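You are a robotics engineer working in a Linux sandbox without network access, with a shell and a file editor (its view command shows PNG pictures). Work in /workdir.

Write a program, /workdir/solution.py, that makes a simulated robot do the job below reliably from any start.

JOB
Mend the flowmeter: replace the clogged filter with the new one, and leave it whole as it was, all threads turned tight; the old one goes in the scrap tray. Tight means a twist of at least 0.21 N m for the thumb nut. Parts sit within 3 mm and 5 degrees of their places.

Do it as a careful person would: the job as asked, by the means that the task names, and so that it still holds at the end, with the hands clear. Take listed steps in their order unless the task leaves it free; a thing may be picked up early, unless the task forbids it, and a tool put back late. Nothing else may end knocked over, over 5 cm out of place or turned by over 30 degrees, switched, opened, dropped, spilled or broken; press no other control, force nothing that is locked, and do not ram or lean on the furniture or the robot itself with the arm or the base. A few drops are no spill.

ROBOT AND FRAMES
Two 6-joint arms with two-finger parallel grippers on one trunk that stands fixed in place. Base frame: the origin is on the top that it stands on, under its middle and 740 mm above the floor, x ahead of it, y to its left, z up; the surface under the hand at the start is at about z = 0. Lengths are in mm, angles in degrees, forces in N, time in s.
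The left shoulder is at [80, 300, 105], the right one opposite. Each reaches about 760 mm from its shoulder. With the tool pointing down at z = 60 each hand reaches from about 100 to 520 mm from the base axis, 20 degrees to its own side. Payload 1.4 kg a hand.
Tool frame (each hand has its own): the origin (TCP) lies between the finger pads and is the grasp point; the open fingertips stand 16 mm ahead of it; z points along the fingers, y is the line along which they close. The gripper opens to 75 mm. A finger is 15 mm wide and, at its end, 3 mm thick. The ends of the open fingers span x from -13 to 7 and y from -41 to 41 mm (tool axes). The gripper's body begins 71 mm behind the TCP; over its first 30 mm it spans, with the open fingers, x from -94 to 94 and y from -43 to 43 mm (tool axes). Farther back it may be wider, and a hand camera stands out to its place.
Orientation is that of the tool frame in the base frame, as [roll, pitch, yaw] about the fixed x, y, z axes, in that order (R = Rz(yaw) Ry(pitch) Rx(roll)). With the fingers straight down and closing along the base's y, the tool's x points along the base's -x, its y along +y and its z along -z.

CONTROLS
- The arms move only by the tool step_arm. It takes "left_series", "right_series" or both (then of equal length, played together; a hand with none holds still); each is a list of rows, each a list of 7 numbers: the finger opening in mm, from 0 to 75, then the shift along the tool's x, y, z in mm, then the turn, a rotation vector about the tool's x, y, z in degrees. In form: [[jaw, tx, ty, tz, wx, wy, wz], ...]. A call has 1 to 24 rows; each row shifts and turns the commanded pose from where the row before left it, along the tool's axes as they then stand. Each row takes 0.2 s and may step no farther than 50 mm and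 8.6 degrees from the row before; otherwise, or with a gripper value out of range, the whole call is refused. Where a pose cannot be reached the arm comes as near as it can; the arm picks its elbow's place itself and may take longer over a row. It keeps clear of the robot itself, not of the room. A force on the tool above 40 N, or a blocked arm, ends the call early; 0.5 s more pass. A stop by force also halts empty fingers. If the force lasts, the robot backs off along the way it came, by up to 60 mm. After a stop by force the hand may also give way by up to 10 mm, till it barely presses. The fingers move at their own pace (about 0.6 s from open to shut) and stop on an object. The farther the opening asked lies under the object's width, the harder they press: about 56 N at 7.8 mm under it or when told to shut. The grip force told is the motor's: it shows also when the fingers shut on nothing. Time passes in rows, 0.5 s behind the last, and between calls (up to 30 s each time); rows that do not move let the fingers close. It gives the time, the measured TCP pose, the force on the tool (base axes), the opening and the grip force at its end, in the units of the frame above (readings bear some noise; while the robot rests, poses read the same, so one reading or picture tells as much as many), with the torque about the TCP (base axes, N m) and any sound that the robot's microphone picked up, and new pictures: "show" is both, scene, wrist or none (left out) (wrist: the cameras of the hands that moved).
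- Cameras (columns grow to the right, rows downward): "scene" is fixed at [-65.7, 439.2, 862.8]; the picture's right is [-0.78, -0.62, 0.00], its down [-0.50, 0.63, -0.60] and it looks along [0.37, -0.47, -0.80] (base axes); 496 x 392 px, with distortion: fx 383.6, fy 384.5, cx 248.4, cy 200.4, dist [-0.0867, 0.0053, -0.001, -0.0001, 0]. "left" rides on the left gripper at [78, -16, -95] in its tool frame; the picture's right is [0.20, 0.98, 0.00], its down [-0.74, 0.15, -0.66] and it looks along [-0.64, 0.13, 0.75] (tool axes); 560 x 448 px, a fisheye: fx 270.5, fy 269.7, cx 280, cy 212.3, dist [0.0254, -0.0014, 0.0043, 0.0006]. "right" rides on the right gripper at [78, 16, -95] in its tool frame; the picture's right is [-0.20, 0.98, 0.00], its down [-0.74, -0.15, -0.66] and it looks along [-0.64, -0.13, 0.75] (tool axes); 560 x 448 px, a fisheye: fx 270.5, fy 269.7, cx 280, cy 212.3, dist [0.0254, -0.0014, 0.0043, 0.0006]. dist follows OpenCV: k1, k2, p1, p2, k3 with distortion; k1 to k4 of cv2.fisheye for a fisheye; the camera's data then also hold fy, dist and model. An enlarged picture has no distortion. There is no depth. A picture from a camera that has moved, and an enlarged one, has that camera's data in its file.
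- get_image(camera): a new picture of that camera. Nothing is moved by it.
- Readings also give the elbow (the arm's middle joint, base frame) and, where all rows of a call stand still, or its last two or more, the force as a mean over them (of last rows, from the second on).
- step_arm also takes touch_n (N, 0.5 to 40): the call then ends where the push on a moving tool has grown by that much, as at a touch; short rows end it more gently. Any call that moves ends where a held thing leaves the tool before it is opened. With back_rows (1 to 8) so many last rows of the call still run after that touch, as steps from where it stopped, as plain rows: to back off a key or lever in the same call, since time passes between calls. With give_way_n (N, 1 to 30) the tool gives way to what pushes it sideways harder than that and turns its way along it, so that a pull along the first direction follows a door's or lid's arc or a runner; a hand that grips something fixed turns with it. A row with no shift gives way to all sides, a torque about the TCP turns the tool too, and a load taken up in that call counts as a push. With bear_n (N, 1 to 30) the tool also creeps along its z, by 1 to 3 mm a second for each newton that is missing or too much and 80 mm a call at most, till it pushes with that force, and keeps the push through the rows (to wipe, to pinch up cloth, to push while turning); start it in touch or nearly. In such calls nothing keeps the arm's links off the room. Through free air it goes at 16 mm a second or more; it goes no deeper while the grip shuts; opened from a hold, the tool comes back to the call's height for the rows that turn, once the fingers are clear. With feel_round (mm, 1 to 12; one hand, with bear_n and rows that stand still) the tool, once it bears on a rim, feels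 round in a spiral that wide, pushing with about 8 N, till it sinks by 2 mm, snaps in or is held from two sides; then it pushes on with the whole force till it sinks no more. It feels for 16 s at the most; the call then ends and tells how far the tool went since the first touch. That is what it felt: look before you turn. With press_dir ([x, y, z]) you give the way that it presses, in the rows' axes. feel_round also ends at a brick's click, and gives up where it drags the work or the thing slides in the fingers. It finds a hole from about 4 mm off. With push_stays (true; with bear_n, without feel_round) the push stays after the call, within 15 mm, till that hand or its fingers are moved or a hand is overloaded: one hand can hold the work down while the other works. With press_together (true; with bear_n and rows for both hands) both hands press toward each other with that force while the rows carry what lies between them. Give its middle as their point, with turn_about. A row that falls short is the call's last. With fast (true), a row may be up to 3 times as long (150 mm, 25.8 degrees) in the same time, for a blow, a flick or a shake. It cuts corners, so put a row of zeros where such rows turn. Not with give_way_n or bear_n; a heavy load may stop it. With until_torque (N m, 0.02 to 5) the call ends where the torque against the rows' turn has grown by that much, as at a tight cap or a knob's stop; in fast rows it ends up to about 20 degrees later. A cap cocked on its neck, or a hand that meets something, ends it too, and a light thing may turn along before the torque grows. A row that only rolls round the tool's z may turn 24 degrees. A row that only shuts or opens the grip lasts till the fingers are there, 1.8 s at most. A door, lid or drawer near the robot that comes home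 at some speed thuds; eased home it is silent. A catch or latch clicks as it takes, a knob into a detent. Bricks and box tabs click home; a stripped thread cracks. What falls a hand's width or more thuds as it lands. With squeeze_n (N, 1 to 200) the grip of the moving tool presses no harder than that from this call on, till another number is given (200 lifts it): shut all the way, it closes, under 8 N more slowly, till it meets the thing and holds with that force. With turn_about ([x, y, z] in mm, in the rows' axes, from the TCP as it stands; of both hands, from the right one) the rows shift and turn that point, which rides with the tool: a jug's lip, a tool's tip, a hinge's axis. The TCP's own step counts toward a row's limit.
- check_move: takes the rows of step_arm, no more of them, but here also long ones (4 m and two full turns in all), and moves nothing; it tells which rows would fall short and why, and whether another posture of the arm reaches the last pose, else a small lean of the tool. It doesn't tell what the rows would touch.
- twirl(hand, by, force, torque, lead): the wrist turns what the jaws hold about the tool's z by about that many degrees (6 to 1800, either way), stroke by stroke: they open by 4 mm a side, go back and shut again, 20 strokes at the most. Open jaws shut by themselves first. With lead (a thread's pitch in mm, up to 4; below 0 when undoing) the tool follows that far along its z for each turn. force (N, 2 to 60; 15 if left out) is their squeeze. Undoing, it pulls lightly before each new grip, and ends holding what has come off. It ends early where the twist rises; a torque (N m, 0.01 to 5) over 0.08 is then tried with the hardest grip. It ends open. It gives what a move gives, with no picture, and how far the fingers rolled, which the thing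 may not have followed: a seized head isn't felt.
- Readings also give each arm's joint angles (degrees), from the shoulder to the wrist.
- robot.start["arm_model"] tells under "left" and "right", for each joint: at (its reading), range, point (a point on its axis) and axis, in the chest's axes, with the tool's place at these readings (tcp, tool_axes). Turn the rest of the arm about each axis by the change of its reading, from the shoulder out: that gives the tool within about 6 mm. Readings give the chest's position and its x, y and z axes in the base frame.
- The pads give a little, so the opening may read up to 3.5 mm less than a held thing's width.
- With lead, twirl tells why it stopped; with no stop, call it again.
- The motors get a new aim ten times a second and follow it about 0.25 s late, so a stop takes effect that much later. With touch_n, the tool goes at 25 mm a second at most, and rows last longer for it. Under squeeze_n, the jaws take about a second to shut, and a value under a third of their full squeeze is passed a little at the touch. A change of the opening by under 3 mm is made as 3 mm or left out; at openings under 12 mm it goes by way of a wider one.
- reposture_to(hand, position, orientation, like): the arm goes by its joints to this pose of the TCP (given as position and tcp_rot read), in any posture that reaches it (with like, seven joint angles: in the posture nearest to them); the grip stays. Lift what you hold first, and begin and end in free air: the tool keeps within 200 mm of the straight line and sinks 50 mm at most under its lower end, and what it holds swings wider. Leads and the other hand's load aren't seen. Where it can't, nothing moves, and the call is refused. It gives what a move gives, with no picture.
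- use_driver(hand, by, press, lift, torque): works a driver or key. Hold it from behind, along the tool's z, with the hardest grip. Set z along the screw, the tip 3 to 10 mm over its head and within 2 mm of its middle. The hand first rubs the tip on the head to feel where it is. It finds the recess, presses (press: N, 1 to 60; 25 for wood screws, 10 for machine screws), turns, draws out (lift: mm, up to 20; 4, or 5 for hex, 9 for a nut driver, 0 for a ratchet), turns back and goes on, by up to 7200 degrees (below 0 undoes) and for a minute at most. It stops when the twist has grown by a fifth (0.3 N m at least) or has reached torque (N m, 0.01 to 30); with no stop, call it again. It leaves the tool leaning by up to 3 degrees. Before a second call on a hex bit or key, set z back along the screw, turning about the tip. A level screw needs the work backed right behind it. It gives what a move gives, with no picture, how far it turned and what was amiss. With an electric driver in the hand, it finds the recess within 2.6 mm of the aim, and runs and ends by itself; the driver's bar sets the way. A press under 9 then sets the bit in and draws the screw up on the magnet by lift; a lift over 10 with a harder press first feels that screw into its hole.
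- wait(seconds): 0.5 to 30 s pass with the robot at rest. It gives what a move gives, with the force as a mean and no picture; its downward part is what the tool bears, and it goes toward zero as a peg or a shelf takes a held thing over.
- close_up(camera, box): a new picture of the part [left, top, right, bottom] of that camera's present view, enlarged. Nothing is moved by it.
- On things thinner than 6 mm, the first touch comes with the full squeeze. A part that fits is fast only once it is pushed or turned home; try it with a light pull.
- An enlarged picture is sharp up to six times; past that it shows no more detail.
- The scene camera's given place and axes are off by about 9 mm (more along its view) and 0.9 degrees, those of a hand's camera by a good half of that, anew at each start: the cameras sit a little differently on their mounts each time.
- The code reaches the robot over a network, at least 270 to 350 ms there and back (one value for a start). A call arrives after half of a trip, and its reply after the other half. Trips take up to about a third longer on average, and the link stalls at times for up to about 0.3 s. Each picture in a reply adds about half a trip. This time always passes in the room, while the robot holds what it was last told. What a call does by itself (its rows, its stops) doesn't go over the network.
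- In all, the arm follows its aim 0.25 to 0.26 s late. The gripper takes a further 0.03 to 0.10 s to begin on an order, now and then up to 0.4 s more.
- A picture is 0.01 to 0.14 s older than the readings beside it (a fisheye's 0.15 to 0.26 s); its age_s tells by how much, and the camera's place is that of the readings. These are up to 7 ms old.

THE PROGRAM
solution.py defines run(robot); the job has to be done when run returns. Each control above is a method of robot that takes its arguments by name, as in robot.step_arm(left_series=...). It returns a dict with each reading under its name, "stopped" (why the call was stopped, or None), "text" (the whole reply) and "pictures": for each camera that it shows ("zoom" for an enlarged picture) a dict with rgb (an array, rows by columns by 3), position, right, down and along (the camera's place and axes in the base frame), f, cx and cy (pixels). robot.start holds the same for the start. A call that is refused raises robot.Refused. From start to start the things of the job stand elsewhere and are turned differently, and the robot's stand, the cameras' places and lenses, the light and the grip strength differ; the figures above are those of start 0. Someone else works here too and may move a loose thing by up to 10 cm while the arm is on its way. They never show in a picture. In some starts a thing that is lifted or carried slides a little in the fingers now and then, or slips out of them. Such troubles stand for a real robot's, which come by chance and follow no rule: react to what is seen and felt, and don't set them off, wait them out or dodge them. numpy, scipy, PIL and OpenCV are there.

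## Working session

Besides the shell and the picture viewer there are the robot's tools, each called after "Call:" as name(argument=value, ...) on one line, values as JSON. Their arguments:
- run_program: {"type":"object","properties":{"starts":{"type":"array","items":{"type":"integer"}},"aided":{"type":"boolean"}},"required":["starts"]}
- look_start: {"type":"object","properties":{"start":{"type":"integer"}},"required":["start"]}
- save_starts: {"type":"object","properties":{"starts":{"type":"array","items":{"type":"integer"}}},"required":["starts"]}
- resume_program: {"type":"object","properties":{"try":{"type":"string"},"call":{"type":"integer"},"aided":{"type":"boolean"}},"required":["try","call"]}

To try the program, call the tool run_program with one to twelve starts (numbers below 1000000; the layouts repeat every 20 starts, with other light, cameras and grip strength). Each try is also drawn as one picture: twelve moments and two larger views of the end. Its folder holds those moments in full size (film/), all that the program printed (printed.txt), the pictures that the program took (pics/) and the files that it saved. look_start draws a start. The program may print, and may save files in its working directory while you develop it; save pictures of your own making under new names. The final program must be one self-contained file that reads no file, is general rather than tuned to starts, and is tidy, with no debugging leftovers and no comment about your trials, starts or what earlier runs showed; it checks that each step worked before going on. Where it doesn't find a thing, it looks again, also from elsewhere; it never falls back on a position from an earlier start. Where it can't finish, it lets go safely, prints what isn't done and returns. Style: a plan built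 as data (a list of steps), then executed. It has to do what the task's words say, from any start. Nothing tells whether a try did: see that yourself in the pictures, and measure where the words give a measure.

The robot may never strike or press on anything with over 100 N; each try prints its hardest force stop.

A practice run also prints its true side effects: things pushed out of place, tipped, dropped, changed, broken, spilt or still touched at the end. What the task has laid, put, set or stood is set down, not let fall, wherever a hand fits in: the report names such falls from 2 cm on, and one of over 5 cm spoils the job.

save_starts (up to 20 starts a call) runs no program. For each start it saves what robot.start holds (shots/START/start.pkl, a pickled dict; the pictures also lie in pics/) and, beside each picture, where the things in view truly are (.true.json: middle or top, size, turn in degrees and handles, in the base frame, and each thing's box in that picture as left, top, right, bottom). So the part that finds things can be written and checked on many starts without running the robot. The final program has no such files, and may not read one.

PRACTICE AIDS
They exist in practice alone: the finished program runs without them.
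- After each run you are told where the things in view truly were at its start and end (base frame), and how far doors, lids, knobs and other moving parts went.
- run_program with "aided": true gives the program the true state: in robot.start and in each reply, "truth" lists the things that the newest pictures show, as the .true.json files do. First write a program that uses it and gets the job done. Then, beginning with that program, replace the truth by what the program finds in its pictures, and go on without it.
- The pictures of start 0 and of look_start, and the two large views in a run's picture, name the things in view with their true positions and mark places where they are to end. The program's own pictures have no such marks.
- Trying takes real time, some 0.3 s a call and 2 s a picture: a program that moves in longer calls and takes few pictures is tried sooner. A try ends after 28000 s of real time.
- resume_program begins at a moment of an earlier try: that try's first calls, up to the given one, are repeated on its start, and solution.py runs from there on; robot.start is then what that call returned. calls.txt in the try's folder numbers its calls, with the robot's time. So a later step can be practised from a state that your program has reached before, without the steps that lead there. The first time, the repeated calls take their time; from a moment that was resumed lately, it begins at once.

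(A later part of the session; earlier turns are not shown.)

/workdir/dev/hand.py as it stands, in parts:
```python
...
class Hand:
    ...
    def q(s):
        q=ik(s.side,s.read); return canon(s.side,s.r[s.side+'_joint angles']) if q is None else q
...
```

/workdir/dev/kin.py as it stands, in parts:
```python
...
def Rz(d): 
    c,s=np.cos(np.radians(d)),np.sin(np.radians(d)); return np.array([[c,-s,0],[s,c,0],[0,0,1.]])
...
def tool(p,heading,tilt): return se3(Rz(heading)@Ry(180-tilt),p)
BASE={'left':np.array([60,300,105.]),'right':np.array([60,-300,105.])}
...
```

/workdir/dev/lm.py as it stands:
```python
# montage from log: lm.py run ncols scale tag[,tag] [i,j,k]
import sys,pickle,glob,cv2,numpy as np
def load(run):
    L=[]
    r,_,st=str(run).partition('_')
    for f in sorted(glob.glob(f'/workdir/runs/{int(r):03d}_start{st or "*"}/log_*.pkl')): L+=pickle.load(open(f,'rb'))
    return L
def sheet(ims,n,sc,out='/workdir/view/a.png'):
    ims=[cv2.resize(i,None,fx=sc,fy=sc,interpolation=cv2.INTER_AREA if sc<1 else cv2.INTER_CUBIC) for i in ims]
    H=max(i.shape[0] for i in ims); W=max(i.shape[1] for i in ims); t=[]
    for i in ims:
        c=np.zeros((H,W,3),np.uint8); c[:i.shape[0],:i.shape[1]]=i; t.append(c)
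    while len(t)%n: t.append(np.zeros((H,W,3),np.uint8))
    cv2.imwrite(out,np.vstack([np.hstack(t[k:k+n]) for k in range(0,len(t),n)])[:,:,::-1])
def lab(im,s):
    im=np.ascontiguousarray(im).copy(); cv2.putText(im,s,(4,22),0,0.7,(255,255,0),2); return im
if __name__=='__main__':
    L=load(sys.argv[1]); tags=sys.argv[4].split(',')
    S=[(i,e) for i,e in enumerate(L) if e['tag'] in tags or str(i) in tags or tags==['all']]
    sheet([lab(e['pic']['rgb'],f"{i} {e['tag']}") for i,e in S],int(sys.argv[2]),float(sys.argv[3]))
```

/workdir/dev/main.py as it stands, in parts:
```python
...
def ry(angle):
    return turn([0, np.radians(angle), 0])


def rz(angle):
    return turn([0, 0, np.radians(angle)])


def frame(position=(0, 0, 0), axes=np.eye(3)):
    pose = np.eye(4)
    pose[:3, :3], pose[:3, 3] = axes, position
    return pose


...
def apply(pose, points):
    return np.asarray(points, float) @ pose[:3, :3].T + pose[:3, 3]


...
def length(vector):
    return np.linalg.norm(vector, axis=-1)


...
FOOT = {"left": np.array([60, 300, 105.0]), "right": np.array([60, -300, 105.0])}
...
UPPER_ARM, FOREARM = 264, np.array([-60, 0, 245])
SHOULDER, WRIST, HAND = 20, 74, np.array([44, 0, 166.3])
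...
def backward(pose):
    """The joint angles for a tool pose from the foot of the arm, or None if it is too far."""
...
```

```bash
cd /workdir; cat src/5_job.py; cat dev/w.py; cat dev/build.py; cat solution.py
```

```text
# ---------------------------------------------------------------- the job

SWINGS = np.arange(-120, 121, 5)  # headings of the tool, from the line between the arm's foot and the work
TILTS = range(-15, 51, 5)


def level(pose):
    """The pose stood upright."""
    return frame(pose[:3, 3], rz(bearing(pose[:, 0])))


class Job:
    def __init__(self, robot):
        self.robot = robot
        self.nuts = [Part(f"thumb nut {k + 1}", NUT, frame([*stud, LUG_TOP]), 6.5, 45, True)
                     for k, stud in enumerate(STUDS)]
        self.nozzle = Part("inlet nozzle", NOZZLE, frame([0, 0, DISC_TOP]), 50, 45, True)
        self.straightener = Part("flow straightener", STRAIGHTENER, frame([0, 0, 74]), 14, 20)
        self.old_filter = Part("clogged filter", OLD_FILTER, frame([0, 0, 50]), 12, 20)
        self.new_filter = Part("new filter", NEW_FILTER, None, 12, 20)
        self.tray = Part("scrap tray", TRAY)
        self.parts = [*self.nuts, self.nozzle, self.straightener, self.old_filter, self.new_filter, self.tray]
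        self.hands, self.hand = [], None

    # -- what is where

    def solids(self, *but):
        """Everything that stands about, in the world frame."""
        standing = [p for p in self.parts if p.pose is not None and p not in but and p is not self.hand.held]
        return BODY + [solid for part in standing for solid in part.placed()]

    def bodies(self, *but):
        """What the hand's camera has before it, apart from the meter's body."""
        hand = self.hand
        bodies = [(hand_solids(hand.sense("finger_gap")), hand.mount), (self.solids(*but)[len(BODY):], hand.view)]
        return bodies + [(hand.held.solids, hand.mount @ hand.hold)] if hand.held and hand.held not in but else bodies

    # -- seeing

    def look_at_meter(self):
        """Corrects the hand's idea of where it is. Tells whether the meter was seen well."""
        hand, picture = self.hand, self.hand.picture()
        fixed = [part for part in self.parts if part.fixed]
        solids, others = BODY + [solid for part in fixed for solid in part.placed()], self.bodies(*fixed)
        slopes = hand.slopes(hand.errors)
        doubt = slopes @ hand.doubt @ slopes.T + np.linalg.inv(spread(1, 0.3))
        search = np.clip(2.5 * np.sqrt(np.trace(doubt[:3, :3]) / 3) * picture.focal[0] / length(hand.view[:3, 3]), 6, 40)
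        found = fit(picture, solids, hand.view, others, np.linalg.inv(2 * doubt), search)
        if search > 12:
            found = fit(picture, solids, found.pose, others, np.linalg.inv(2 * doubt), 8)
        if found.share > 0.55:
            hand.correct(found)
        return found.share > 0.55

    def sight(self, part, doubt=3):
        """Measures a standing part, which is within about `doubt` mm of its last known place."""
        hand = self.hand
        middle = apply(part.pose, [0, 0, part.height / 2])
        picture = hand.picture(middle, length(part.points()).max() + part.height / 2 + 3 * doubt)
        search = min(2.5 * doubt * picture.focal[0] / length(apply(hand.view, middle)), 60)
        others = self.bodies(part) + [(BODY, hand.view)]
        found = fit(picture, part.solids, hand.view @ part.pose, others, spread([doubt, doubt, 3], [1, 1, 3]), search)
        if found.share > 0.55 and found.count > 30:
            part.pose = level(inverse(hand.view) @ found.pose)
            return True
        return False

    def check_hold(self):
        """Measures how the held part sits in the fingers."""
        hand, part = self.hand, self.hand.held
        picture = hand.picture(apply(hand.pose @ hand.hold, [0, 0, part.height / 2]),
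                               length(part.points()).max() + part.height / 2 + 10)
        axes = np.kron(np.eye(2), hand.hold[:3, :3])
        known = axes.T @ spread([3, 0.7, 3], [1, 4, 1]) @ axes
        found = fit(picture, part.solids, hand.mount @ hand.hold, self.bodies(part) + [(BODY, hand.view)], known, 30)
        if found.share > 0.5:
            hand.hold = inverse(hand.mount) @ found.pose
        return found.share > 0.5

    def locate(self, part):
        """Goes to where the camera has a good view of a part, and measures it."""
        hand, tips = self.hand, apply(part.pose, [0, 0, part.height + 30])
        solids, views = self.solids(), []
        for tilt in (10, 25, 40):
            room = self.room(hand, tips, tilt, hand.jaw, solids)
            for swing in SWINGS[::3][room[::3] > 3]:
                pose = reach_pose(tips, hand.heading_to(tips) + swing, tilt)
                view = hand.mount @ inverse(pose)
                outline = Outline(hand.lens, part.solids, view @ part.pose, [(self.solids(part), view)])
                views.append((len(outline.points), abs(hand.solve(pose) - hand.angles).max(), pose))
        most = max((count for count, _, _ in views), default=0)
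        for _, _, pose in sorted((v for v in views if v[0] > 0.7 * most), key=lambda v: v[1])[::4][:3]:
            self.travel(pose)
            if length(tips[:2]) < 120:
                self.look_at_meter()
            if self.sight(part):
                return
        raise Failed(f"the {part.name} is not to be seen")

    # -- moving about

    def room(self, hand, tips, tilt, gap, solids, lifts=(0,)):
        """For each swing, the room to spare (in mm and degrees) with the fingertips at a point and above it."""
        headings = hand.heading_to(tips) + SWINGS
        points = apply(reach_pose([0, 0, 0], 0, tilt), hand_points(gap))
        near = [solid for solid in solids if solid.distance(np.asarray(tips)) < 170]
        room = clearance(np.array([points @ rz(heading).T for heading in headings]) + tips, near)
        for k in np.flatnonzero(room > 0):
            room[k] = min(room[k], *(hand.margin(raised(reach_pose(tips, headings[k], tilt), lift)) for lift in lifts))
        return room

    def travel(self, goal):
        """Goes to a pose, no higher than it takes to clear everything on the way."""
        hand, solids = self.hand, self.solids()
        points = hand_points(hand.jaw)
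        if hand.held:
            points = np.vstack([points, apply(hand.hold, hand.held.points())])
        ends = [hand.aim, goal]
        heights = [apply(pose, FINGERTIPS)[2] for pose in ends]
        wanted = min(12, *(clearance(apply(pose, points), solids) - 1 for pose in ends))
        for height in np.arange(min(heights), 260, 10):
            tops = [hand.eased(raised(pose, max(height - z, 0))) for pose, z in zip(ends, heights)]
            first, last = (hand.solve(pose) for pose in tops)
            way = [hand.model(angles) for angles in np.linspace(first, last, int(abs(last - first).max() / 8) + 2)]
            levels = np.linspace(*np.maximum(heights, height), len(way))
            way = [hand.eased(raised(pose, z - apply(pose, FINGERTIPS)[2])) for pose, z in zip(way, levels)]
            if min(clearance(apply(pose, points), solids) for pose in way) >= wanted:
                break
        up, down = line(ends[0], tops[0], 25), line(tops[1], goal, 25)
        hand.move([hand.eased(pose) for pose in up[:-1]] + way[::-2][::-1] + [hand.eased(pose) for pose in down[:-1]] + [goal])

    def rest(self):
        hand = self.hand
        out = 35 if hand.side == "left" else -35
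        self.travel(hand.eased(reach_pose(hand.foot[:3, 3] + [*polar(280, out), 70], out, 0)))

    def use(self, hand):
        """Makes this the working hand, with the other one out of the way."""
        if hand is not self.hand:
            self.rest()
            self.hand = hand
        if hand.calibrated:
            return
        self.rest()
        if not hand.calibrate_mount():
            raise Failed(f"the {hand.side} camera does not see its fingers")
        seen = 0
        for swing, back, height in ((0, 70, 175), (60, 60, 165), (-60, 60, 165), (0, 30, 150)):
            heading = hand.heading_to([0, 0]) + swing
            self.travel(hand.eased(reach_pose([*polar(-back, heading), height], heading, 0)))
            seen += self.look_at_meter()
        if seen < 3:
            raise Failed(f"the {hand.side} camera does not see the meter")
        hand.calibrated = True

    def best(self, options, change):
        """The best option of the best hand. An option starts with its worth; changing hands costs `change`."""
        def offer(hand):
            return max(options(hand), key=lambda option: option[0], default=(-np.inf,))

        self.use(max(self.hands, key=lambda hand: offer(hand)[0] - change * (hand is not self.hand)))
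        option = offer(self.hand)
        if len(option) == 1:
            raise Failed("neither hand can get there")
        return option[1:]

    # -- threads

    def take_stance(self, nut, direction):
        """Puts the open fingers round a nut where they have the longest stroke. Returns that stroke."""
        tips = apply(nut.pose, [0, 0, nut.grip_height])
        low = np.r_[tips[:2], LUG_TOP + nut.grip_height]

        def strokes(hand):
            for tilt in TILTS:
                free = self.room(hand, low, tilt, nut.width + 8, self.solids(nut), (0, 20)) > 3
                bounds = np.flatnonzero(np.diff(np.r_[0, free, 0])).reshape(-1, 2) - [0, 1]
                for first, last in hand.heading_to(tips) + SWINGS[bounds]:
                    if last - first >= 20:
                        yield min(last - first, 160) - abs(tilt - 20) / 10, tilt, (first, last)[::direction]

        tilt, (start, end) = self.best(strokes, 70)
        hand, pose = self.hand, reach_pose(tips, start, tilt)
        hand.grip(nut.width + 10)
        self.travel(hand.eased(raised(pose, 22)))
        self.look_at_meter()
        hand.slide(pose, learn=0.5)
        self.look_at_meter()
        hand.settle(pose)
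        return tilt, start, end

    def arc(self, nut, tilt, start, end, step):
        """The poses of the hand as it swings round a nut."""
        tips = apply(nut.pose, [0, 0, nut.grip_height])
        return [reach_pose(tips, heading, tilt) for heading in np.linspace(start, end, int(abs(end - start) / step) + 2)[1:]]

    def spin(self, nut, stance, turns, squeeze):
        """Turns a nut along its thread, stroke by stroke."""
        hand, (tilt, start, end) = self.hand, stance
        shut, opened = nut.width - 10, nut.width + 8
        for _ in range(int(np.ceil(turns * 360 / abs(end - start)))):
            here = hand.command - hand.lag
            nut.pose[2, 3] = np.clip(nut.pose[2, 3] + PITCH * (end - start) / 360, LUG_TOP, LUG_TOP + THREAD_LENGTH)
            forth = hand.rows(self.arc(nut, tilt, start, end, 22), shut, 60, 25)
            there = forth[-1][1]
            back = hand.rows(self.arc(nut, tilt, end, start, 22), opened, 60, 25, there)
            hand.run([(shut, here), *forth, (shut, there), (opened, there), *back], 0.2, fast=True, squeeze_n=squeeze)

    def unscrew(self, nut):
        nut.fixed = False
        self.locate(nut)
        stud = STUDS[self.nuts.index(nut)]
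        nut.pose[:2, 3] = stud
        turns = (LUG_TOP + THREAD_LENGTH - nut.pose[2, 3]) / PITCH + 0.7
        self.spin(nut, self.take_stance(nut, 1), turns, 50)
        hand, pose = self.hand, self.hand.aim
        hand.grip(0, nut.squeeze)
        height = hand.pose[2, 3]
        hand.slide(raised(pose, 9), 3)
        loose = hand.pose[2, 3] > height + 3.5
        hand.slide(pose, 3)
        self.let_go(nut, 22)
        if not loose:
            raise Failed(f"{nut.name} is still on its thread")

    # -- carrying

    def let_go(self, part, lift):
        hand = self.hand
        hand.held = None
        hand.grip(min(part.width + 12, 75))
        hand.move([hand.eased(pose) for pose in line(hand.aim, raised(hand.aim, lift))])

    def pick(self, part, goal, lift, keep_yaw, entry):
        """Takes a part in a grip that also suits its goal. Returns the goal, turned to suit the grip."""
        gap = min(part.width + 12, 75)
        start_tips, goal_tips = (apply(pose, [0, 0, part.grip_height]) for pose in (part.pose, goal))
        yaw = bearing(goal[:, 0]) - bearing(part.pose[:, 0])

        def grips(hand):
            solids = self.solids(part)
            before, after = (hand.heading_to(tips) + SWINGS for tips in (start_tips, goal_tips))
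            for tilt in TILTS:
                taking, giving = (np.minimum(self.room(hand, tips, tilt, gap, solids, (0, up)), 10) - abs(SWINGS) / 60
                                  for tips, up in ((start_tips, lift), (goal_tips, entry + 5)))
                worth = np.minimum(taking[:, None], giving) + 0.1 * (taking[:, None] + giving) - abs(tilt - 20) / 20
                if keep_yaw:
                    worth[abs(wrapped(after - before[:, None] - yaw)) > 3] = -np.inf
                i, j = np.unravel_index(worth.argmax(), worth.shape)
                if min(taking[i], giving[j]) > 0 and worth[i, j] > -np.inf:
                    yield worth[i, j], tilt, before[i], after[j]

        tilt, before, after = self.best(grips, 6)
        hand = self.hand
        hand.grip(gap)
        above = part.height - part.grip_height + 12
        self.travel(hand.eased(raised(reach_pose(start_tips, before, tilt), above)))
        if length(start_tips[:2]) < 120:
            self.look_at_meter()
        self.sight(part)
        pose = reach_pose(apply(part.pose, [0, 0, part.grip_height]), before, tilt)
        hand.slide(pose, learn=0.5)
        hand.settle(pose)
        hand.grip(0, part.squeeze)
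        if abs(hand.sense("finger_gap") - part.width + 1.5) > 3.5:
            self.let_go(part, above)
            raise Failed(f"the fingers did not close on the {part.name}")
        part.fixed, hand.held, hand.hold = False, part, inverse(hand.pose) @ part.pose
        hand.slide(raised(pose, lift), 5)
        return goal if keep_yaw else frame(goal[:3, 3], rz(bearing(part.pose[:, 0]) + after - before))

    def put(self, goal, entries):
        """Lowers the held part onto its goal, through the heights at which it enters a guide."""
        hand, part = self.hand, self.hand.held
        self.check_hold()
        self.travel(hand.eased(raised(goal @ inverse(hand.hold), max(entries, default=0) + 12)))
        if length(goal[:2, 3]) < 120:
            self.look_at_meter()
        self.check_hold()
        pose = goal @ inverse(hand.hold)
        for entry in entries:
            hand.slide(raised(pose, entry + 3), 5)
            hand.settle(raised(pose, entry + 3))
            hand.slide(raised(pose, max(entry - 7, -4)), 3)
        hand.slide(raised(pose, -4), 3)
        height = hand.pose[2, 3] - pose[2, 3]
        hand.slide(raised(pose, height - 1))
        part.pose = level(hand.pose @ hand.hold)
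        self.let_go(part, part.height - part.grip_height + 12)

    def carry(self, part, goal, lift=10, entries=(), keep_yaw=False):
        self.locate(part)
        self.put(self.pick(part, goal, lift, keep_yaw, max(entries, default=0)), entries)

    def park_nut(self, nut):
        angle = STUD_ANGLES[self.nuts.index(nut)] + 60
        self.carry(nut, frame([*polar(68, angle), DISC_TOP]), 20)

    def begin(self, meter):
        self.hands = [Hand(self.robot, side, meter) for side in FOOT]
        for hand in self.hands:
            hand.move([hand.eased(pose) for pose in line(hand.pose, raised(hand.pose, 60), 20)], learn=0)
            hand.synchronise()
        self.hand = min(self.hands, key=lambda hand: length(hand.foot[:2, 3]) - 20 * (hand.side == "left"))
        self.use(self.hand)


# dev wrapper: logging, truth, state saving
import sys,pickle,time,functools
import main as M
from main import *
np.set_printoptions(precision=1,suppress=True,linewidth=200)
T00=time.time(); LOG=[]; OUT=open('trace.txt','w'); S=dict(calls=0,t=0,truth={},job=None,meter=None,depth=0)
def say(*a): print('%6.1f'%S['t'],' '*S['depth'],*a,file=OUT,flush=True)
class Spy:
    def __init__(s,robot): s.r=robot; s.start=robot.start; s.Refused=robot.Refused
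    def __getattr__(s,n):
        f=getattr(s.r,n)
        def g(**kw):
            r=f(**kw); S['calls']+=1; S['t']=r.get('time_s',S['t'])
            if r.get('truth'): S['now']=r['truth']
            if r.get('stopped') or 'out of reach' in r['text']: say('!!',n,r['stopped'],[l for l in r['text'].split('\n') if not l.startswith(('right_','left_','chest','time'))])
            elif 'sound' in r['text'] or 'heard' in r['text']: say('!!',[l for l in r['text'].split('\n') if not l.startswith(('right_','left_','chest','time'))])
            return r
        return g
def truth(part):
    if S['meter'] is None or 'now' not in S: return None
    L=[t for t in S['now'] if part.name.startswith(t['name']) and 'centre' in t]
    if not L: return None
    return L
def versus(part,pose):
    L=truth(part)
    if not L: return ''
    c=apply(pose,[17 if 'nozzle' in part.name else 0,0,part.solids[0].top/2 if hasattr(part.solids[0],'top') else 20])
    t=min(L,key=lambda t:length(np.array(t['centre'])-S['meter']-c))
    return 'err%s yaw %s tilt %s'%(c-(np.array(t['centre'])-S['meter']),t['yaw']+90,t['tilt'])
_fit=M.fit
def fit(picture,solids,guess,others,known,search):
    r=_fit(picture,solids,guess,others,known,search)
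    LOG.append(dict(t=S['t'],pic={**picture.__dict__,'rgb':cv2.imencode('.jpg',picture.rgb.astype(np.uint8),[1,95])[1]},solids=solids,guess=guess,others=others,known=known,search=search,fit=r,who=sys._getframe(1).f_code.co_name))
    S['fit']='#%d share %.2f n %d'%(len(LOG)-1,r.share,r.count); return r
M.fit=fit
def hook(cls,name,after=None):
    f=getattr(cls,name)
    def g(self,*a,**k):
        if not after: say(name,*[x.name for x in a if isinstance(x,Part)]); S['depth']+=1
        S['fit']=''; old=self.hand.pose if cls is Job and self.hand else None
        try: r=f(self,*a,**k)
        except Exception as e: say('EXC',name,repr(e)); raise
        finally:
            if not after: S['depth']-=1
        if after: say(name,*after(self,r,old,*a))
        return r
    setattr(cls,name,g)
def d6(T): v=untwist(T); return np.r_[v[:3],np.degrees(v[3:])]
hook(Job,'look_at_meter',lambda j,r,old:(r,S['fit'],d6(inverse(old)@j.hand.pose)))
hook(Job,'sight',lambda j,r,old,p,*a:(p.name,r,S['fit'],p.pose[:3,3],versus(p,p.pose)))
hook(Job,'check_hold',lambda j,r,old,*a:(r,S['fit'],(j.hand.pose@j.hand.hold)[:3,3],'lean %.1f'%lean(j.hand.pose@j.hand.hold),versus(j.hand.held,j.hand.pose@j.hand.hold)))
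hook(Job,'best',lambda j,r,old,*a:(j.hand.side,np.hstack(r)))
hook(Job,'travel',lambda j,r,old,g,*a:(apply(g,FINGERTIPS),'off',j.hand.pose[:3,3]-g[:3,3],'lag',j.hand.lag))
hook(Hand,'settle',lambda h,r,old,p,*a:(h.pose[:3,3]-p[:3,3],))
hook(Hand,'slide',lambda h,r,old,p,*a:(apply(p,FINGERTIPS),'off',h.pose[:3,3]-p[:3,3],'F',h.sense('wrist_force')) if sys._getframe(2).f_code.co_name!='settle' else ('.',))
hook(Hand,'grip',lambda h,r,old,*a:(a,h.sense('finger_gap'),h.sense('grasp_force')))
hook(Hand,'synchronise',lambda h,r,old,*a:(h.lag,))
for n in 'locate use take_stance spin unscrew pick put carry let_go screw tighten survey search'.split():
    if hasattr(Job,n): hook(Job,n)
def mark(job,tag):
    rb=job.robot; job.robot=None
    for h in job.hands: h.robot=None
    pickle.dump((job,S['calls'],S['meter']),open(f"state_{S['calls']}.pkl",'wb')); job.robot=rb
    for h in job.hands: h.robot=rb
    say('== MARK',tag,'call',S['calls'],'rt %.0f'%(time.time()-T00))
def restore(robot,run,call):
    job,S['calls'],S['meter']=pickle.load(open(f'/workdir/runs/{run}/state_{call}.pkl','rb')); job.robot=Spy(robot)
    for h in job.hands: h.robot=job.robot
    return job
def finish(): pickle.dump(LOG,open('fits.pkl','wb'))
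def true_begin(robot):
    tr={t['name']:t for t in robot.start['truth']}; c=np.array(tr['inlet nozzle']['centre'])-[17,0,93]; S['meter']=c
    job=Job(Spy(robot))
    if 'new filter' in tr: job.new_filter.pose=frame(np.array(tr['new filter']['centre'])-c-[0,0,14])
    if 'scrap tray' in tr: job.tray.pose=frame(np.array(tr['scrap tray']['centre'])-c-[0,0,20],rz(tr['scrap tray']['yaw']+90))
    job.begin(frame(c)); return job
PICS=[]
def shot(job,tag,around=None,radius=60):
    h=job.hand; p=h.picture(around,radius)
    PICS.append(dict(tag=tag,pic={**p.__dict__,'rgb':p.rgb.astype(np.uint8)},view=h.view,mount=h.mount,gap=h.sense('finger_gap'),truth=S.get('now'),meter=S['meter'],hold=h.hold)); pickle.dump(PICS,open('shots.pkl','wb'))
def tour(job,tag,at,radius,views=((0,10,45),(60,25,35),(-60,25,35),(0,40,20))):
    h=job.hand; at=np.array(at,float)
    for swing,tilt,up in views:
        job.travel(h.eased(reach_pose(at+[0,0,up+radius/2],h.heading_to(at)+swing,tilt)))
        if length(at[:2])<120: job.look_at_meter()
        shot(job,tag,at,radius)
import glob
open('/workdir/dev/main.py','w').write(''.join(open(f).read() for f in sorted(glob.glob('/workdir/src/[0-9]*.py'))).rstrip()+'\n')
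import sys; sys.path.insert(0,'/workdir/dev')
from w import *
def run(robot):
  try:
    job=restore(robot,'018_start18',233); h=job.hand
    job.sight(job.straightener)
    goal=job.pick(job.straightener,frame([-60,310,0]),20,False,0); shot(job,'held',[0,0,105],45)
    job.put(goal,()); 
    tour(job,'spark',[-60,310,15],35,((0,10,45),(60,50,10)))
    tour(job,'old',[0,0,66],40,((0,10,45),(60,25,35),(0,40,20)))
    job.sight(job.old_filter)
    goal=job.pick(job.old_filter,frame([0,-150,0]),40,False,0); shot(job,'held',[0,0,100],45)
    job.put(goal,()); 
    tour(job,'rec',[0,0,56],45)
    tour(job,'new',job.new_filter.pose[:3,3]+[0,0,14],35,((70,10,45),(-70,25,35),(70,45,20)))
    mark(job,'empty')
  finally: finish()
```

```bash
cd /workdir; cat dev/v.py; cat dev/t10.py; ls shots | head -30; ls runs/009_start5 runs/019_start18; cat shots/0/pics/*scene.true.json | head -120
```

```text
# viewing helpers: python3 dev/v.py shots RUN ncols scale tags | fits RUN ncols scale i,j,k
import sys,pickle,glob; sys.path.insert(0,'/workdir/dev')
from main import *
from lm import sheet,lab
np.set_printoptions(precision=2,suppress=True,linewidth=200)
def rundir(run):
    r,_,st=str(run).partition('_'); return sorted(glob.glob(f'/workdir/runs/{int(r):03d}_start{st or "*"}'))[0]
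def pic(d):
    p=Picture.__new__(Picture); p.__dict__.update(d); p.rgb=(cv2.imdecode(p.rgb,1) if p.rgb.ndim<3 else p.rgb).astype(np.float32); return p
def shots(run): return [{**e,'pic':pic(e['pic'])} for e in pickle.load(open(rundir(run)+'/shots.pkl','rb'))]
def fits(run): return pickle.load(open(rundir(run)+'/fits.pkl','rb'))
def P16(u): return tuple(int(round(x*16)) for x in u)
def overlay(p,solids,pose,others,im=None):
    im=np.ascontiguousarray(p.rgb.astype(np.uint8)) if im is None else im
    o=Outline(p,solids,pose,others)
    if len(o.points)>1:
        e,seen=o.errors(2.5); good=seen&(abs(e)<np.sqrt(max(p.focal[0]/270,1)))
        for u,s,g in zip(o.pixels,seen,good): cv2.circle(im,P16(u),20,(0,255,0) if g else (255,0,0) if s else (255,0,255),-1,cv2.LINE_AA,4)
    return im
def ring(p,view,r,z,at=(0,0),im=None,col=(255,0,0),n=48):
    im=np.ascontiguousarray(p.rgb.astype(np.uint8)) if im is None else im
    for u in p.project(apply(view,[[*(np.array(at)+polar(r,a)),z] for a in np.linspace(0,360,n,endpoint=False)])): cv2.circle(im,P16(u),12,col,-1,cv2.LINE_AA,4)
    return im
if __name__=='__main__':
    what,run,n,sc,tags=sys.argv[1:6]; tags=tags.split(',')
    if what=='shots': sheet([lab(e['pic'].rgb.astype(np.uint8),f"{i} {e['tag']}") for i,e in enumerate(shots(run)) if e['tag'] in tags or str(i) in tags or tags==['all']],int(n),float(sc))
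    else: sheet([lab(overlay(pic(e['pic']),e['solids'],e['fit'].pose,e['others']),"%d %s %.2f"%(i,e['who'],e['fit'].share)) for i,e in enumerate(fits(run)) if str(i) in tags or e['who'] in tags],int(n),float(sc))
from v import *
import json,time
WH=BODY+[s.moved(frame([0,0,56])) for s in NOZZLE]+[s.moved(frame([*a,62])) for a in STUDS for s in NUT]
for s in range(20):
    r=pickle.load(open(f'../shots/{s}/start.pkl','rb')); tr={t['name']:t for t in json.load(open(glob.glob(f'../shots/{s}/pics/*scene.true.json')[0]))['things']}
    p=Picture(r['pictures']['scene']); V=inverse(p.pose); m=np.array(tr['inlet nozzle']['centre'])-[17,0,93]
    ground=(0*GRID[...,0],GREEN); allowed=(GRID[...,0]>80)&(GRID[...,0]<560); out=[]; t0=time.time()
    for name,S,yaws,c in (('meter',WH,range(0,90,15),m),('scrap tray',TRAY,range(0,180,15),0),('new filter',NEW_FILTER,[0],0)):
        if name in tr: c=np.array(tr[name]['centre'])
        elif name!='meter': c=np.zeros(3)
        P=likely_poses(p,V,S,yaws,ground,allowed); o=[]
        for T in P:
            f=fit(p,S,V@T,[],spread([20,20,8],[1,1,10]),10); o.append('%3.0f/%3.0f %.2f %d'%(length(T[:2,3]-c[:2]),length((p.pose@f.pose)[:2,3]-c[:2]),f.share,f.count))
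        out.append(name[-5:]+' '+', '.join(o))
    print(s,'%.1fs'%(time.time()-t0),' | '.join(out))
0
1
10
11
12
13
14
15
16
17
18
19
2
3
4
5
6
7
8
9
runs/009_start5:
calls.txt
film
film.png
pics
printed.txt
self.pkl
solution.py

runs/019_start18:
calls.txt
film
film.png
fits.pkl
pics
printed.txt
shots.pkl
solution.py
trace.txt
{"time_s": 0.0, "things": [{"name": "new filter", "centre": [159.0, 197.0, 14.0], "size": [48.0, 48.0, 28.0], "yaw": -121.0, "tilt": 0, "foot_top_z": [0.0, 28.0], "box": [235, 303, 256, 328]}, {"name": "flow straightener", "centre": [310.0, 50.0, 91.0], "size": [48.0, 48.0, 34.0], "yaw": -90.0, "tilt": 0, "foot_top_z": [74.0, 108.0], "box": [227, 210, 241, 219]}, {"name": "inlet nozzle", "centre": [327.0, 50.0, 93.0], "size": [146.0, 130.0, 74.0], "yaw": -90.0, "tilt": 0, "foot_top_z": [56.0, 130.0], "box": [210, 201, 266, 258]}, {"name": "thumb nut", "centre": [378.0, 50.0, 70.0], "size": [28.0, 28.0, 16.0], "yaw": -90.0, "tilt": 0, "foot_top_z": [62.0, 78.0], "box": [209, 206, 220, 217]}, {"name": "thumb nut", "centre": [276.0, 109.0, 70.0], "size": [28.0, 28.0, 16.0], "yaw": -90.0, "tilt": 0, "foot_top_z": [62.0, 78.0], "box": [224, 243, 236, 255]}, {"name": "thumb nut", "centre": [276.0, -9.0, 70.0], "size": [28.0, 28.0, 16.0], "yaw": -90.0, "tilt": 0, "foot_top_z": [62.0, 78.0], "box": [255, 211, 267, 222]}, {"name": "scrap", "top": [337.0, -289.0, 4.0], "size": [142.0, 112.0], "yaw": -111.0}, {"name": "scrap tray", "centre": [337.0, -289.0, 20.0], "size": [158.0, 128.0, 40.0], "yaw": -111.0, "tilt": 0, "foot_top_z": [0.0, 40.0], "box": [268, 131, 335, 185]}, {"name": "calculator", "centre": [640.0, -290.0, 10.0], "size": [100.0, 145.0, 20.0], "yaw": -84.0, "tilt": 0, "foot_top_z": [0.0, 20.0], "box": [202, 102, 251, 136]}, {"name": "notebook",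 "centre": [590.0, -480.0, 7.0], "size": [155.0, 210.0, 13.0], "yaw": -104.0, "tilt": 0, "foot_top_z": [0.0, 13.0], "box": [238, 77, 306, 118]}, {"name": "carton", "centre": [630.0, 520.0, 40.0], "size": [200.0, 140.0, 80.0], "yaw": -85.0, "tilt": 0, "foot_top_z": [0.0, 80.0], "box": [-14, 239, 63, 349]}, {"name": "leaflet", "centre": [637.0, 52.0, 133.0], "size": [420.0, 193.0, 265.0], "yaw": -91.0, "tilt": 0, "foot_top_z": [0.0, 265.0], "box": [42, 64, 222, 211]}]}
```

View /workdir/start0/pics/000_scene.png

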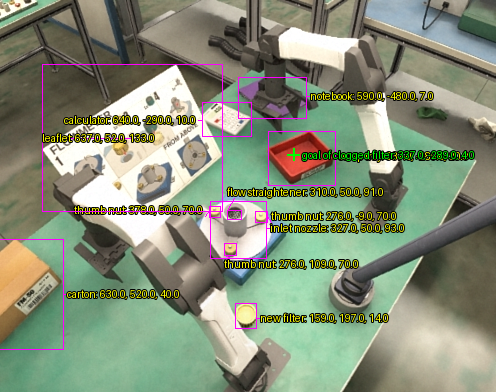

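```bash
cd /workdir; cat runs/009_start5/solution.py; python3 -c "
import pickle;d=pickle.load(open('runs/009_start5/self.pkl','rb'));print(type(d),len(d));print(d[0]);print(d[-1])"; cat runs/019_start18/trace.txt | head -70
```

```text
import sys; sys.path.insert(0,'/workdir/dev')
from hand import *
import re
def run(robot):
    out=[]
    for side in ('left',):
      cmd=meas(robot.start,side)
      for az in (0,-60):
       for z in ((20,83,130) if az==0 else (83,)):
        for r in (150,170,190,215,240,270):
            for tilt in (0,10,20,28,35,45):
                res=[]
                for sg in (1,-1):
                    p=BASE[side]*[1,1,0]+Rz(az)@[r,0,z]
                    P=[tool(BASE[side]*[1,1,0]+Rz(az)@[300,0,z],az+sg*90,tilt)]+[tool(p,az+sg*a,tilt) for a in range(90,-1,-5)]
                    rows=[];C=cmd
                    for N in P: D=untwist(inv(C)@N); C=N; rows.append([40,*map(float,D[:3]),*map(float,np.degrees(D[3:]))])
                    t=robot.check_move(**{side+'_series':rows})['text']
                    m=re.search(r'\(row (\d+): ([^;]*);',t)
                    res.append((sg*(90-5*(int(m.group(1))-2)),m.group(2)[:28]) if m else None)
                    out.append((side,az,z,r,tilt,sg,res[-1]))
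                    if not m: break
    pickle.dump(out,open('self.pkl','wb'))
<class 'list'> 193
('left', 0, 20, 150, 0, 1, (5, 'the arm would meet the robot'))
('left', -60, 83, 270, 45, 1, None)
   0.0  sight flow straightener False #0 share 0.54 n 61 [ 0.  0. 74.] err[1. 0. 0.] yaw 0.0 tilt 0
   0.0  pick flow straightener
   0.0   use
   0.0   best left [ 20.  -38.8  10.8]
 548.4   grip (60,) 59.8 0.1
 550.1   travel [  0.   0. 120.] off [-0.6 -0.  -0.9] lag [-0.6 -0.2 -0.1  0.3 -0.3 -0.5]
 550.1   look_at_meter True #1 share 0.92 n 118 [-0.   0.2 -0.  -0.  -0.  -0. ]
 550.1   sight flow straightener False #2 share 0.37 n 60 [ 0.  0. 74.] err[1. 0. 0.] yaw 0.0 tilt 0
 552.9   slide [ 0.  0. 88.] off [-1.1 -1.1  3.8] F [1.2, -0.5, 0.5]
 554.0   slide .
 554.0   settle [-0.4 -0.   0.4]
 555.6   grip (0, 20) 46.8 19.8
 557.5   slide [  0.   0. 108.] off [-0.5  0.6 -4.6] F [-0.4, 0.1, -1.3]
 557.5  put
 557.5   check_hold True #3 share 0.63 n 102 [-0.6  0.8 88.8] lean 2.2 err[ 1.  -0.2 -2.2] yaw 0.0 tilt 0
 562.7   travel [-60.2 309.6  26.5] off [ 0.5 -0.3 -0.4] lag [-0.2 -0.   0.3 -0.  -0.1 -0.3]
 562.7   check_hold True #4 share 0.67 n 108 [-60.6 309.7  13.1] lean 1.8 err[ 0.3 -1.9  0.1] yaw 50.0 tilt 2
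 565.4   slide [-59.2 310.1   8.9] off [2.5 1.2 3.7] F [-2.6, -3.3, 6.7]
 566.4   slide [-59.2 310.1  11.6] off [2.6 1.3 1.1] F [-0.8, -1.2, 2.6]
 566.4   let_go flow straightener
 567.8    grip (60,) 59.7 0.0
 571.2  travel [-60.  310.   77.5] off [-0.8  0.5  0.6] lag [-0.5 -0.2 -0.1  0.4 -0.4 -0.4]
 575.5  travel [-60.  310.   42.5] off [3.  0.1 2.4] lag [-0.5 -0.3  0.3  0.3 -0.3 -0.5]
 581.8  travel [  0.   0. 131.] off [-0.3  2.8  0.9] lag [-0.6 -0.2  0.2  0.2 -0.  -0.4]
 581.8  look_at_meter True #5 share 0.93 n 139 [-0.2  0.2 -0.1 -0.  -0.  -0. ]
 586.6  travel [  0.   0. 121.] off [-0.9  0.9 -0.5] lag [-0.6 -0.1  0.2  0.1 -0.2 -0.5]
 586.6  look_at_meter True #6 share 0.93 n 139 [ 0.1 -0.3  0.2  0.  -0.  -0. ]
 591.2  travel [  0.   0. 106.] off [ 0.5 -1.3  0.6] lag [-0.6 -0.3  0.4  0.  -0.1 -0.2]
 591.2  look_at_meter True #7 share 0.77 n 122 [-0.  -0.5 -0.  -0.   0.   0. ]
 591.2  sight clogged filter True #8 share 0.70 n 78 [ 0.7 -0.1 49.1] err[ 1.7 -1.1 -0.9] yaw 0.0 tilt 0
 591.2  pick clogged filter
 591.2   use
 591.2   best left [  0.  -38.8 -69.7]
 597.4   grip (60,) 59.7 0.0
 600.0   travel [ 0.7 -0.1 89.1] off [-1.4 -0.4  0.5] lag [-0.5 -0.   0.1  0.3 -0.1 -0.3]
 600.0   look_at_meter True #9 share 0.96 n 175 [-0.4  0.2 -0.1  0.  -0.   0. ]
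 600.0   sight clogged filter True #10 share 0.83 n 116 [-0.8  0.4 49.5] err[ 0.2 -0.6 -0.5] yaw 0.0 tilt 0
 602.7   slide [-0.8  0.4 61.5] off [0.4 0.1 1.7] F [0.1, -1.2, 0.8]
 603.8   slide .
 603.8   settle [ 0.1  0.  -0.2]
 605.5   grip (0, 20) 46.9 16.5
 608.0   slide [ -0.8   0.4 101.5] off [-1.1  0.6 -4.8] F [-0.7, 0.5, -0.7]
 608.0  put
 608.0   check_hold True #11 share 0.66 n 104 [-1.5  0.9 85.6] lean 1.0 err[ 0.8 -0.2 -0.4] yaw 0.0 tilt 0
 612.3   travel [  -0.5 -149.3   23.1] off [-0.1 -0.2  1. ] lag [-0.4  0.2  0.2  0.1 -0.1 -0.4]
 612.3   check_hold True #12 share 0.70 n 117 [  -0.1 -150.3   13. ] lean 0.7 err[ 1.1 -1.4 -1. ] yaw -31.0 tilt 1
 615.0   slide [  -0.6 -149.1    7.1] off [-0.6  0.5  3.3] F [1.4, -1.7, 3.0]
 616.2   slide [  -0.6 -149.1    9.4] off [-0.8  0.8  1. ] F [-0.1, 0.2, 1.2]
 616.2   let_go clogged filter
 617.5    grip (60,) 59.9 0.0
 621.4  travel [  0.    0.  123.5] off [-1.8  1.5 -2.2] lag [-0.3  0.2 -0.4  0.3 -0.1 -0.5]
 621.4  look_at_meter True #13 share 0.95 n 149 [ 0.2 -0.1  0.1  0.   0.   0. ]
 626.2  travel [  0.    0.  113.5] off [ 1.1 -0.4  0.7] lag [-0.5  0.  -0.2  0.2 -0.2 -0.5]
 626.2  look_at_meter True #14 share 0.88 n 135 [ 0.1  0.3 -0.  -0.   0.   0. ]
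 634.3  travel [  0.    0.  113.5] off [0.4 0.  1.4] lag [-0.4 -0.1  0.1  0.   0.  -0.2]
 634.3  look_at_meter True #15 share 1.00 n 145 [ 0.  -0.1 -0.1  0.   0.   0. ]
 638.5  travel [ 0.   0.  98.5] off [ 1.7  0.3 -1.6] lag [-0.8 -0.3  0.1  0.2 -0.6 -0.7]
 638.5  look_at_meter True #16 share 0.75 n 126 [-0.1  0.4 -0.1  0.   0.   0. ]
 644.4  travel [-75.  179.   76.5] off [ 0.7 -0.4  1.6] lag [-0.7 -0.2  0.2  0.1 -0.6 -0.8]
 652.8  travel [-75.  179.   66.5] off [ 0.3  2.  -1. ] lag [-0.7 -0.5  0.3  0.1 -0.2 -0.6]
 652.8  EXC travel Failed("a pose is out of the left arm's reach")
```

```bash
cd /workdir/dev; grep -n "def tool" -A5 hand.py kin.py; cat > t11.py <<'EOF'
from v import *
from hand import tool,BASE,Rz
d=pickle.load(open('../runs/009_start5/self.pkl','rb'))
def seg(p,a,b):
    t=np.clip((p-a)@(b-a)/((b-a)@(b-a)),0,1); return length(p-a-t*(b-a))
rows=[]
for side,az,z,r,tilt,sg,res in d:
    p=BASE[side]*[1,1,0]+Rz(az)@[r,0,z]
    for a in range(90,-1,-5):
        bad=res and sg*a==res[0]
        if bad and 'meet' not in res[1]: break
        T=frame(-FOOT[side])@tool(p,az+sg*a,tilt); q=backward(T)
        if q is None: break
        sh=rz(q[0])@[SHOULDER,0,0]; el=sh+rz(q[0])@ry(q[1])@[0,0,UPPER_ARM]
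        cam=apply(T,[78,-16,-95])
        rows.append((bool(bad),seg(cam,np.array([0,0,-105]),np.array([0,0,0])),seg(cam,sh,el),length(cam[:2]),cam[2],length(T[:2,3]),z,r,tilt,sg*a,*q))
        if bad: break
R=np.array(rows,float)
print('bad'); print(R[R[:,0]==1][:,1:].round(0))
G=R[R[:,0]==0]; print('good nearest base'); print(G[np.argsort(G[:,1])[:12],1:].round(0)); print('good nearest arm');print(G[np.argsort(G[:,2])[:12],1:].round(0))
EOF
python3 t11.py
```

```text
kin.py:16:def tool(p,heading,tilt): return se3(Rz(heading)@Ry(180-tilt),p)
kin.py-17-BASE={'left':np.array([60,300,105.]),'right':np.array([60,-300,105.])}
kin.py-18-# canonical joints: a (yaw, ccw), b (shoulder), c (elbow), d (wrist pitch), e (wrist yaw, 0=straight), f (roll)
kin.py-19-LO=np.array([-148,-88,2,-88,-88,-118.]); HI=np.array([148,118,175,88,88,118.])
kin.py-20-def canon(hand,j):
kin.py-21-    s=1 if hand=='right' else -1
bad
[[ 78.  59.  77.  10. 150.  20. 150.   0.   5.   1. -12. 140.  52.  -0.  -4.]
 [ 79.  62.  79.  10. 150.  20. 150.   0. -30.  -7. -13. 141.  53.   0.  23.]
 [ 69.  52.  69.  -5. 150.  20. 150.  10.  10.   1. -24. 147.  47.  -2.  -9.]
 [ 69.  53.  69.  -5. 150.  20. 150.  10. -30.  -3. -24. 147.  48.   5.  27.]
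 [ 67.  58.  67. -22. 150.  20. 150.  20.  15.  -2. -36. 153.  44.  -6. -16.]
 [ 64.  54.  64. -22. 150.  20. 150.  20. -30.   3. -35. 152.  45.  11.  32.]
 [ 63.  62.  63. -38. 150.  20. 150.  28.  15.  -5. -46. 158.  42.  -9. -18.]
 [ 61.  60.  61. -38. 150.  20. 150.  28. -30.  10. -43. 156.  44.  17.  36.]
 [ 92.  92.  92. -52. 150.  20. 150.  35.  30. -17. -49. 160.  44. -25. -41.]
 [ 91.  91.  91. -52. 150.  20. 150.  35. -45.  21. -40. 156.  48.  32.  62.]
 [ 82.  63.  82.  -5. 170.  20. 170.  10.   5.   0. -18. 143.  45.  -1.  -5.]
 [ 83.  64.  83.  -5. 170.  20. 170.  10. -25.  -2. -19. 143.  46.   4.  23.]
 [ 77.  63.  77. -22. 170.  20. 170.  20.  10.  -1. -30. 150.  40.  -4. -10.]
 [ 74.  60.  74. -22. 170.  20. 170.  20. -25.   2. -29. 150.  41.   9.  26.]
 [ 71.  66.  71. -38. 170.  20. 170.  28.  10.  -3. -40. 156.  36.  -6. -11.]
 [ 69.  63.  69. -38. 170.  20. 170.  28. -25.   7. -37. 155.  38.  14.  29.]
 [ 85.  86.  85. -52. 170.  20. 170.  35.  20. -10. -46. 160.  35. -17. -25.]
 [ 84.  84.  84. -52. 170.  20. 170.  35. -35.  16. -40. 157.  39.  26.  45.]
 [ 86.  70.  86. -22. 190.  20. 190.  20.   0.   0. -24. 148.  37.  -0.   0.]
 [ 88.  72.  88. -22. 190.  20. 190.  20. -20.   2. -24. 147.  38.   7.  21.]
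 [ 83.  74.  83. -38. 190.  20. 190.  28.   5.  -1. -33. 154.  32.  -3.  -6.]
 [ 81.  73.  81. -38. 190.  20. 190.  28. -20.   5. -32. 153.  33.  11.  22.]
 [ 78.  79.  78. -52. 190.  20. 190.  35.   5.  -2. -42. 159.  28.  -4.  -6.]
 [ 73.  74.  73. -52. 190.  20. 190.  35. -15.   7. -40. 159.  29.  12.  18.]
 [ 66.  52.  52.  41. 150.  83. 150.  20.   5.  -1. -38. 139.  59.  -2.  -5.]
 [ 69.  55.  56.  41. 150.  83. 150.  20. -25.   3. -37. 139.  60.   9.  26.]
 [ 60.  47.  54.  25. 150.  83. 150.  28.  10.  -3. -47. 144.  56.  -6. -12.]
 [ 66.  53.  61.  25. 150.  83. 150.  28. -30.  10. -43. 142.  59.  17.  36.]
 [ 62.  49.  61.  11. 150.  83. 150.  35.  15.  -9. -54. 147.  54. -14. -20.]
 [ 61.  46.  60.  11. 150.  83. 150.  35. -30.  17. -49. 145.  58.  25.  41.]
 [ 78.  61.  66.  41. 170.  83. 170.  20.   0.   0. -33. 137.  56.  -0.   0.]
 [ 76.  60.  65.  41. 170.  83. 170.  20. -15.   1. -32. 137.  56.   6.  16.]
 [ 69.  52.  64.  25. 170.  83. 170.  28.   5.  -1. -42. 142.  51.  -3.  -6.]
 [ 74.  57.  69.  25. 170.  83. 170.  28. -25.   7. -39. 141.  54.  14.  29.]
 [ 68.  51.  67.  11. 170.  83. 170.  35.  10.  -5. -49. 147.  49.  -9. -13.]
 [ 67.  49.  66.  11. 170.  83. 170.  35. -25.  12. -46. 145.  51.  20.  32.]
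 [ 82.  64.  78.  25. 190.  83. 190.  28.   0.   0. -36. 140.  48.  -0.   0.]
 [ 82.  63.  78.  25. 190.  83. 190.  28. -15.   4. -35. 140.  49.   9.  17.]
 [ 79.  60.  78.  11. 190.  83. 190.  35.   5.  -2. -44. 145.  44.  -4.  -6.]
 [ 78.  59.  78.  11. 190.  83. 190.  35. -20.   9. -42. 144.  46.  16.  24.]
 [ 66.  52.  52.  41. 150.  83. 150.  20.   5. -61. -38. 139.  59.  -2.  -5.]
 [ 69.  55.  56.  41. 150.  83. 150.  20. -25. -57. -37. 139.  60.   9.  26.]
 [ 60.  47.  54.  25. 150.  83. 150.  28.  10. -63. -47. 144.  56.  -6. -12.]
 [ 66.  53.  61.  25. 150.  83. 150.  28. -30. -50. -43. 142.  59.  17.  36.]
 [ 62.  49.  61.  11. 150.  83. 150.  35.  15. -69. -54. 147.  54. -14. -20.]
 [ 61.  46.  60.  11. 150.  83. 150.  35. -30. -43. -49. 145.  58.  25.  41.]
 [ 78.  61.  66.  41. 170.  83. 170.  20.   0. -60. -33. 137.  56.   0.  -0.]
 [ 76.  60.  65.  41. 170.  83. 170.  20. -15. -59. -32. 137.  56.   6.  16.]
 [ 69.  52.  64.  25. 170.  83. 170.  28.   5. -61. -42. 142.  51.  -3.  -6.]
 [ 74.  57.  69.  25. 170.  83. 170.  28. -25. -53. -39. 141.  54.  14.  29.]
 [ 68.  51.  67.  11. 170.  83. 170.  35.  10. -65. -49. 147.  49.  -9. -13.]
 [ 67.  49.  66.  11. 170.  83. 170.  35. -25. -48. -46. 145.  51.  20.  32.]
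 [ 82.  64.  78.  25. 190.  83. 190.  28.   0. -60. -36. 140.  48.  -0.   0.]
 [ 82.  63.  78.  25. 190.  83. 190.  28. -15. -56. -35. 140.  49.   9.  17.]
 [ 79.  60.  78.  11. 190.  83. 190.  35.   5. -62. -44. 145.  44.  -4.  -6.]
 [ 78.  59.  78.  11. 190.  83. 190.  35. -20. -51. -42. 144.  46.  16.  24.]]
good nearest base
[[ 68.  56.  63.  25. 150.  83. 150.  28.  15. -65. -46. 143.  56.  -9. -18.]
 [ 68.  56.  63.  25. 150.  83. 150.  28.  15.  -5. -46. 143.  56.  -9. -18.]
 [ 71.  67.  71. -38. 150.  20. 150.  28. -35.  11. -41. 156.  45.  20.  42.]
 [ 71.  56.  70.  11. 150.  83. 150.  35. -35. -41. -47. 144.  60.  27.  48.]
 [ 71.  56.  70.  11. 150.  83. 150.  35. -35.  19. -47. 144.  60.  27.  48.]
 [ 72.  58.  71.  11. 150.  83. 150.  35.  20. -12. -53. 147.  55. -18. -27.]
 [ 72.  58.  71.  11. 150.  83. 150.  35.  20. -72. -53. 147.  55. -18. -27.]
 [ 72.  58.  59.  41. 150.  83. 150.  20.  10. -61. -38. 139.  59.  -4. -10.]
 [ 72.  58.  59.  41. 150.  83. 150.  20.  10.  -1. -38. 139.  59.  -4. -10.]
 [ 72.  62.  72. -22. 150.  20. 150.  20. -35.   4. -34. 152.  46.  12.  37.]
 [ 73.  70.  73. -38. 150.  20. 150.  28.  20.  -7. -45. 157.  42. -12. -24.]
 [ 75.  59.  71.  25. 170.  83. 170.  28.  10.  -3. -41. 142.  52.  -6. -11.]]
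good nearest arm
[[ 71.  56.  70.  11. 150.  83. 150.  35. -35.  19. -47. 144.  60.  27.  48.]
 [ 71.  56.  70.  11. 150.  83. 150.  35. -35. -41. -47. 144.  60.  27.  48.]
 [ 68.  56.  63.  25. 150.  83. 150.  28.  15.  -5. -46. 143.  56.  -9. -18.]
 [ 68.  56.  63.  25. 150.  83. 150.  28.  15. -65. -46. 143.  56.  -9. -18.]
 [ 72.  58.  71.  11. 150.  83. 150.  35.  20. -12. -53. 147.  55. -18. -27.]
 [ 72.  58.  71.  11. 150.  83. 150.  35.  20. -72. -53. 147.  55. -18. -27.]
 [ 76.  58.  75.  11. 170.  83. 170.  35. -30.  14. -44. 144.  53.  24.  38.]
 [ 76.  58.  75.  11. 170.  83. 170.  35. -30. -46. -44. 144.  53.  24.  38.]
 [ 72.  58.  59.  41. 150.  83. 150.  20.  10. -61. -38. 139.  59.  -4. -10.]
 [ 72.  58.  59.  41. 150.  83. 150.  20.  10.  -1. -38. 139.  59.  -4. -10.]
 [ 75.  59.  71.  25. 170.  83. 170.  28.  10.  -3. -41. 142.  52.  -6. -11.]
 [ 75.  59.  71.  25. 170.  83. 170.  28.  10. -63. -41. 142.  52.  -6. -11.]]
```

```bash
cd /workdir; python3 dev/v.py fits 19 3 0.75 0,2,3,4,8,10
```

```text
Traceback (most recent call last):
  File "/workdir/dev/v.py", line 27, in <module>
    else: sheet([lab(overlay(pic(e['pic']),e['solids'],e['fit'].pose,e['others']),"%d %s %.2f"%(i,e['who'],e['fit'].share)) for i,e in enumerate(fits(run)) if str(i) in tags or e['who'] in tags],int(n),float(sc))
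                     ~~~~~~~^^^^^^^^^^^^^^^^^^^^^^^^^^^^^^^^^^^^^^^^^^^^^^^^^^^^^
  File "/workdir/dev/v.py", line 15, in overlay
    o=Outline(p,solids,pose,others)
  File "/workdir/dev/main.py", line 330, in __init__
    depth, paint = (a.reshape(5, -1) for a in cast([(solids, pose)] + others, picture.rays(probes.reshape(-1, 2))))
                                              ~~~~^^^^^^^^^^^^^^^^^^^^^^^^^^^^^^^^^^^^^^^^^^^^^^^^^^^^^^^^^^^^^^^^
  File "/workdir/dev/main.py", line 307, in cast
    reach, wall = solid.hit(eye, local)
                  ~~~~~~~~~^^^^^^^^^^^^
  File "/workdir/dev/main.py", line 290, in hit
    return np.where((enter < leave) & (enter > 0), enter, np.inf), self.walls[entries.argmax(1)]
                                                                   ^^^^^^^^^^
AttributeError: 'Block' object has no attribute 'walls'
```

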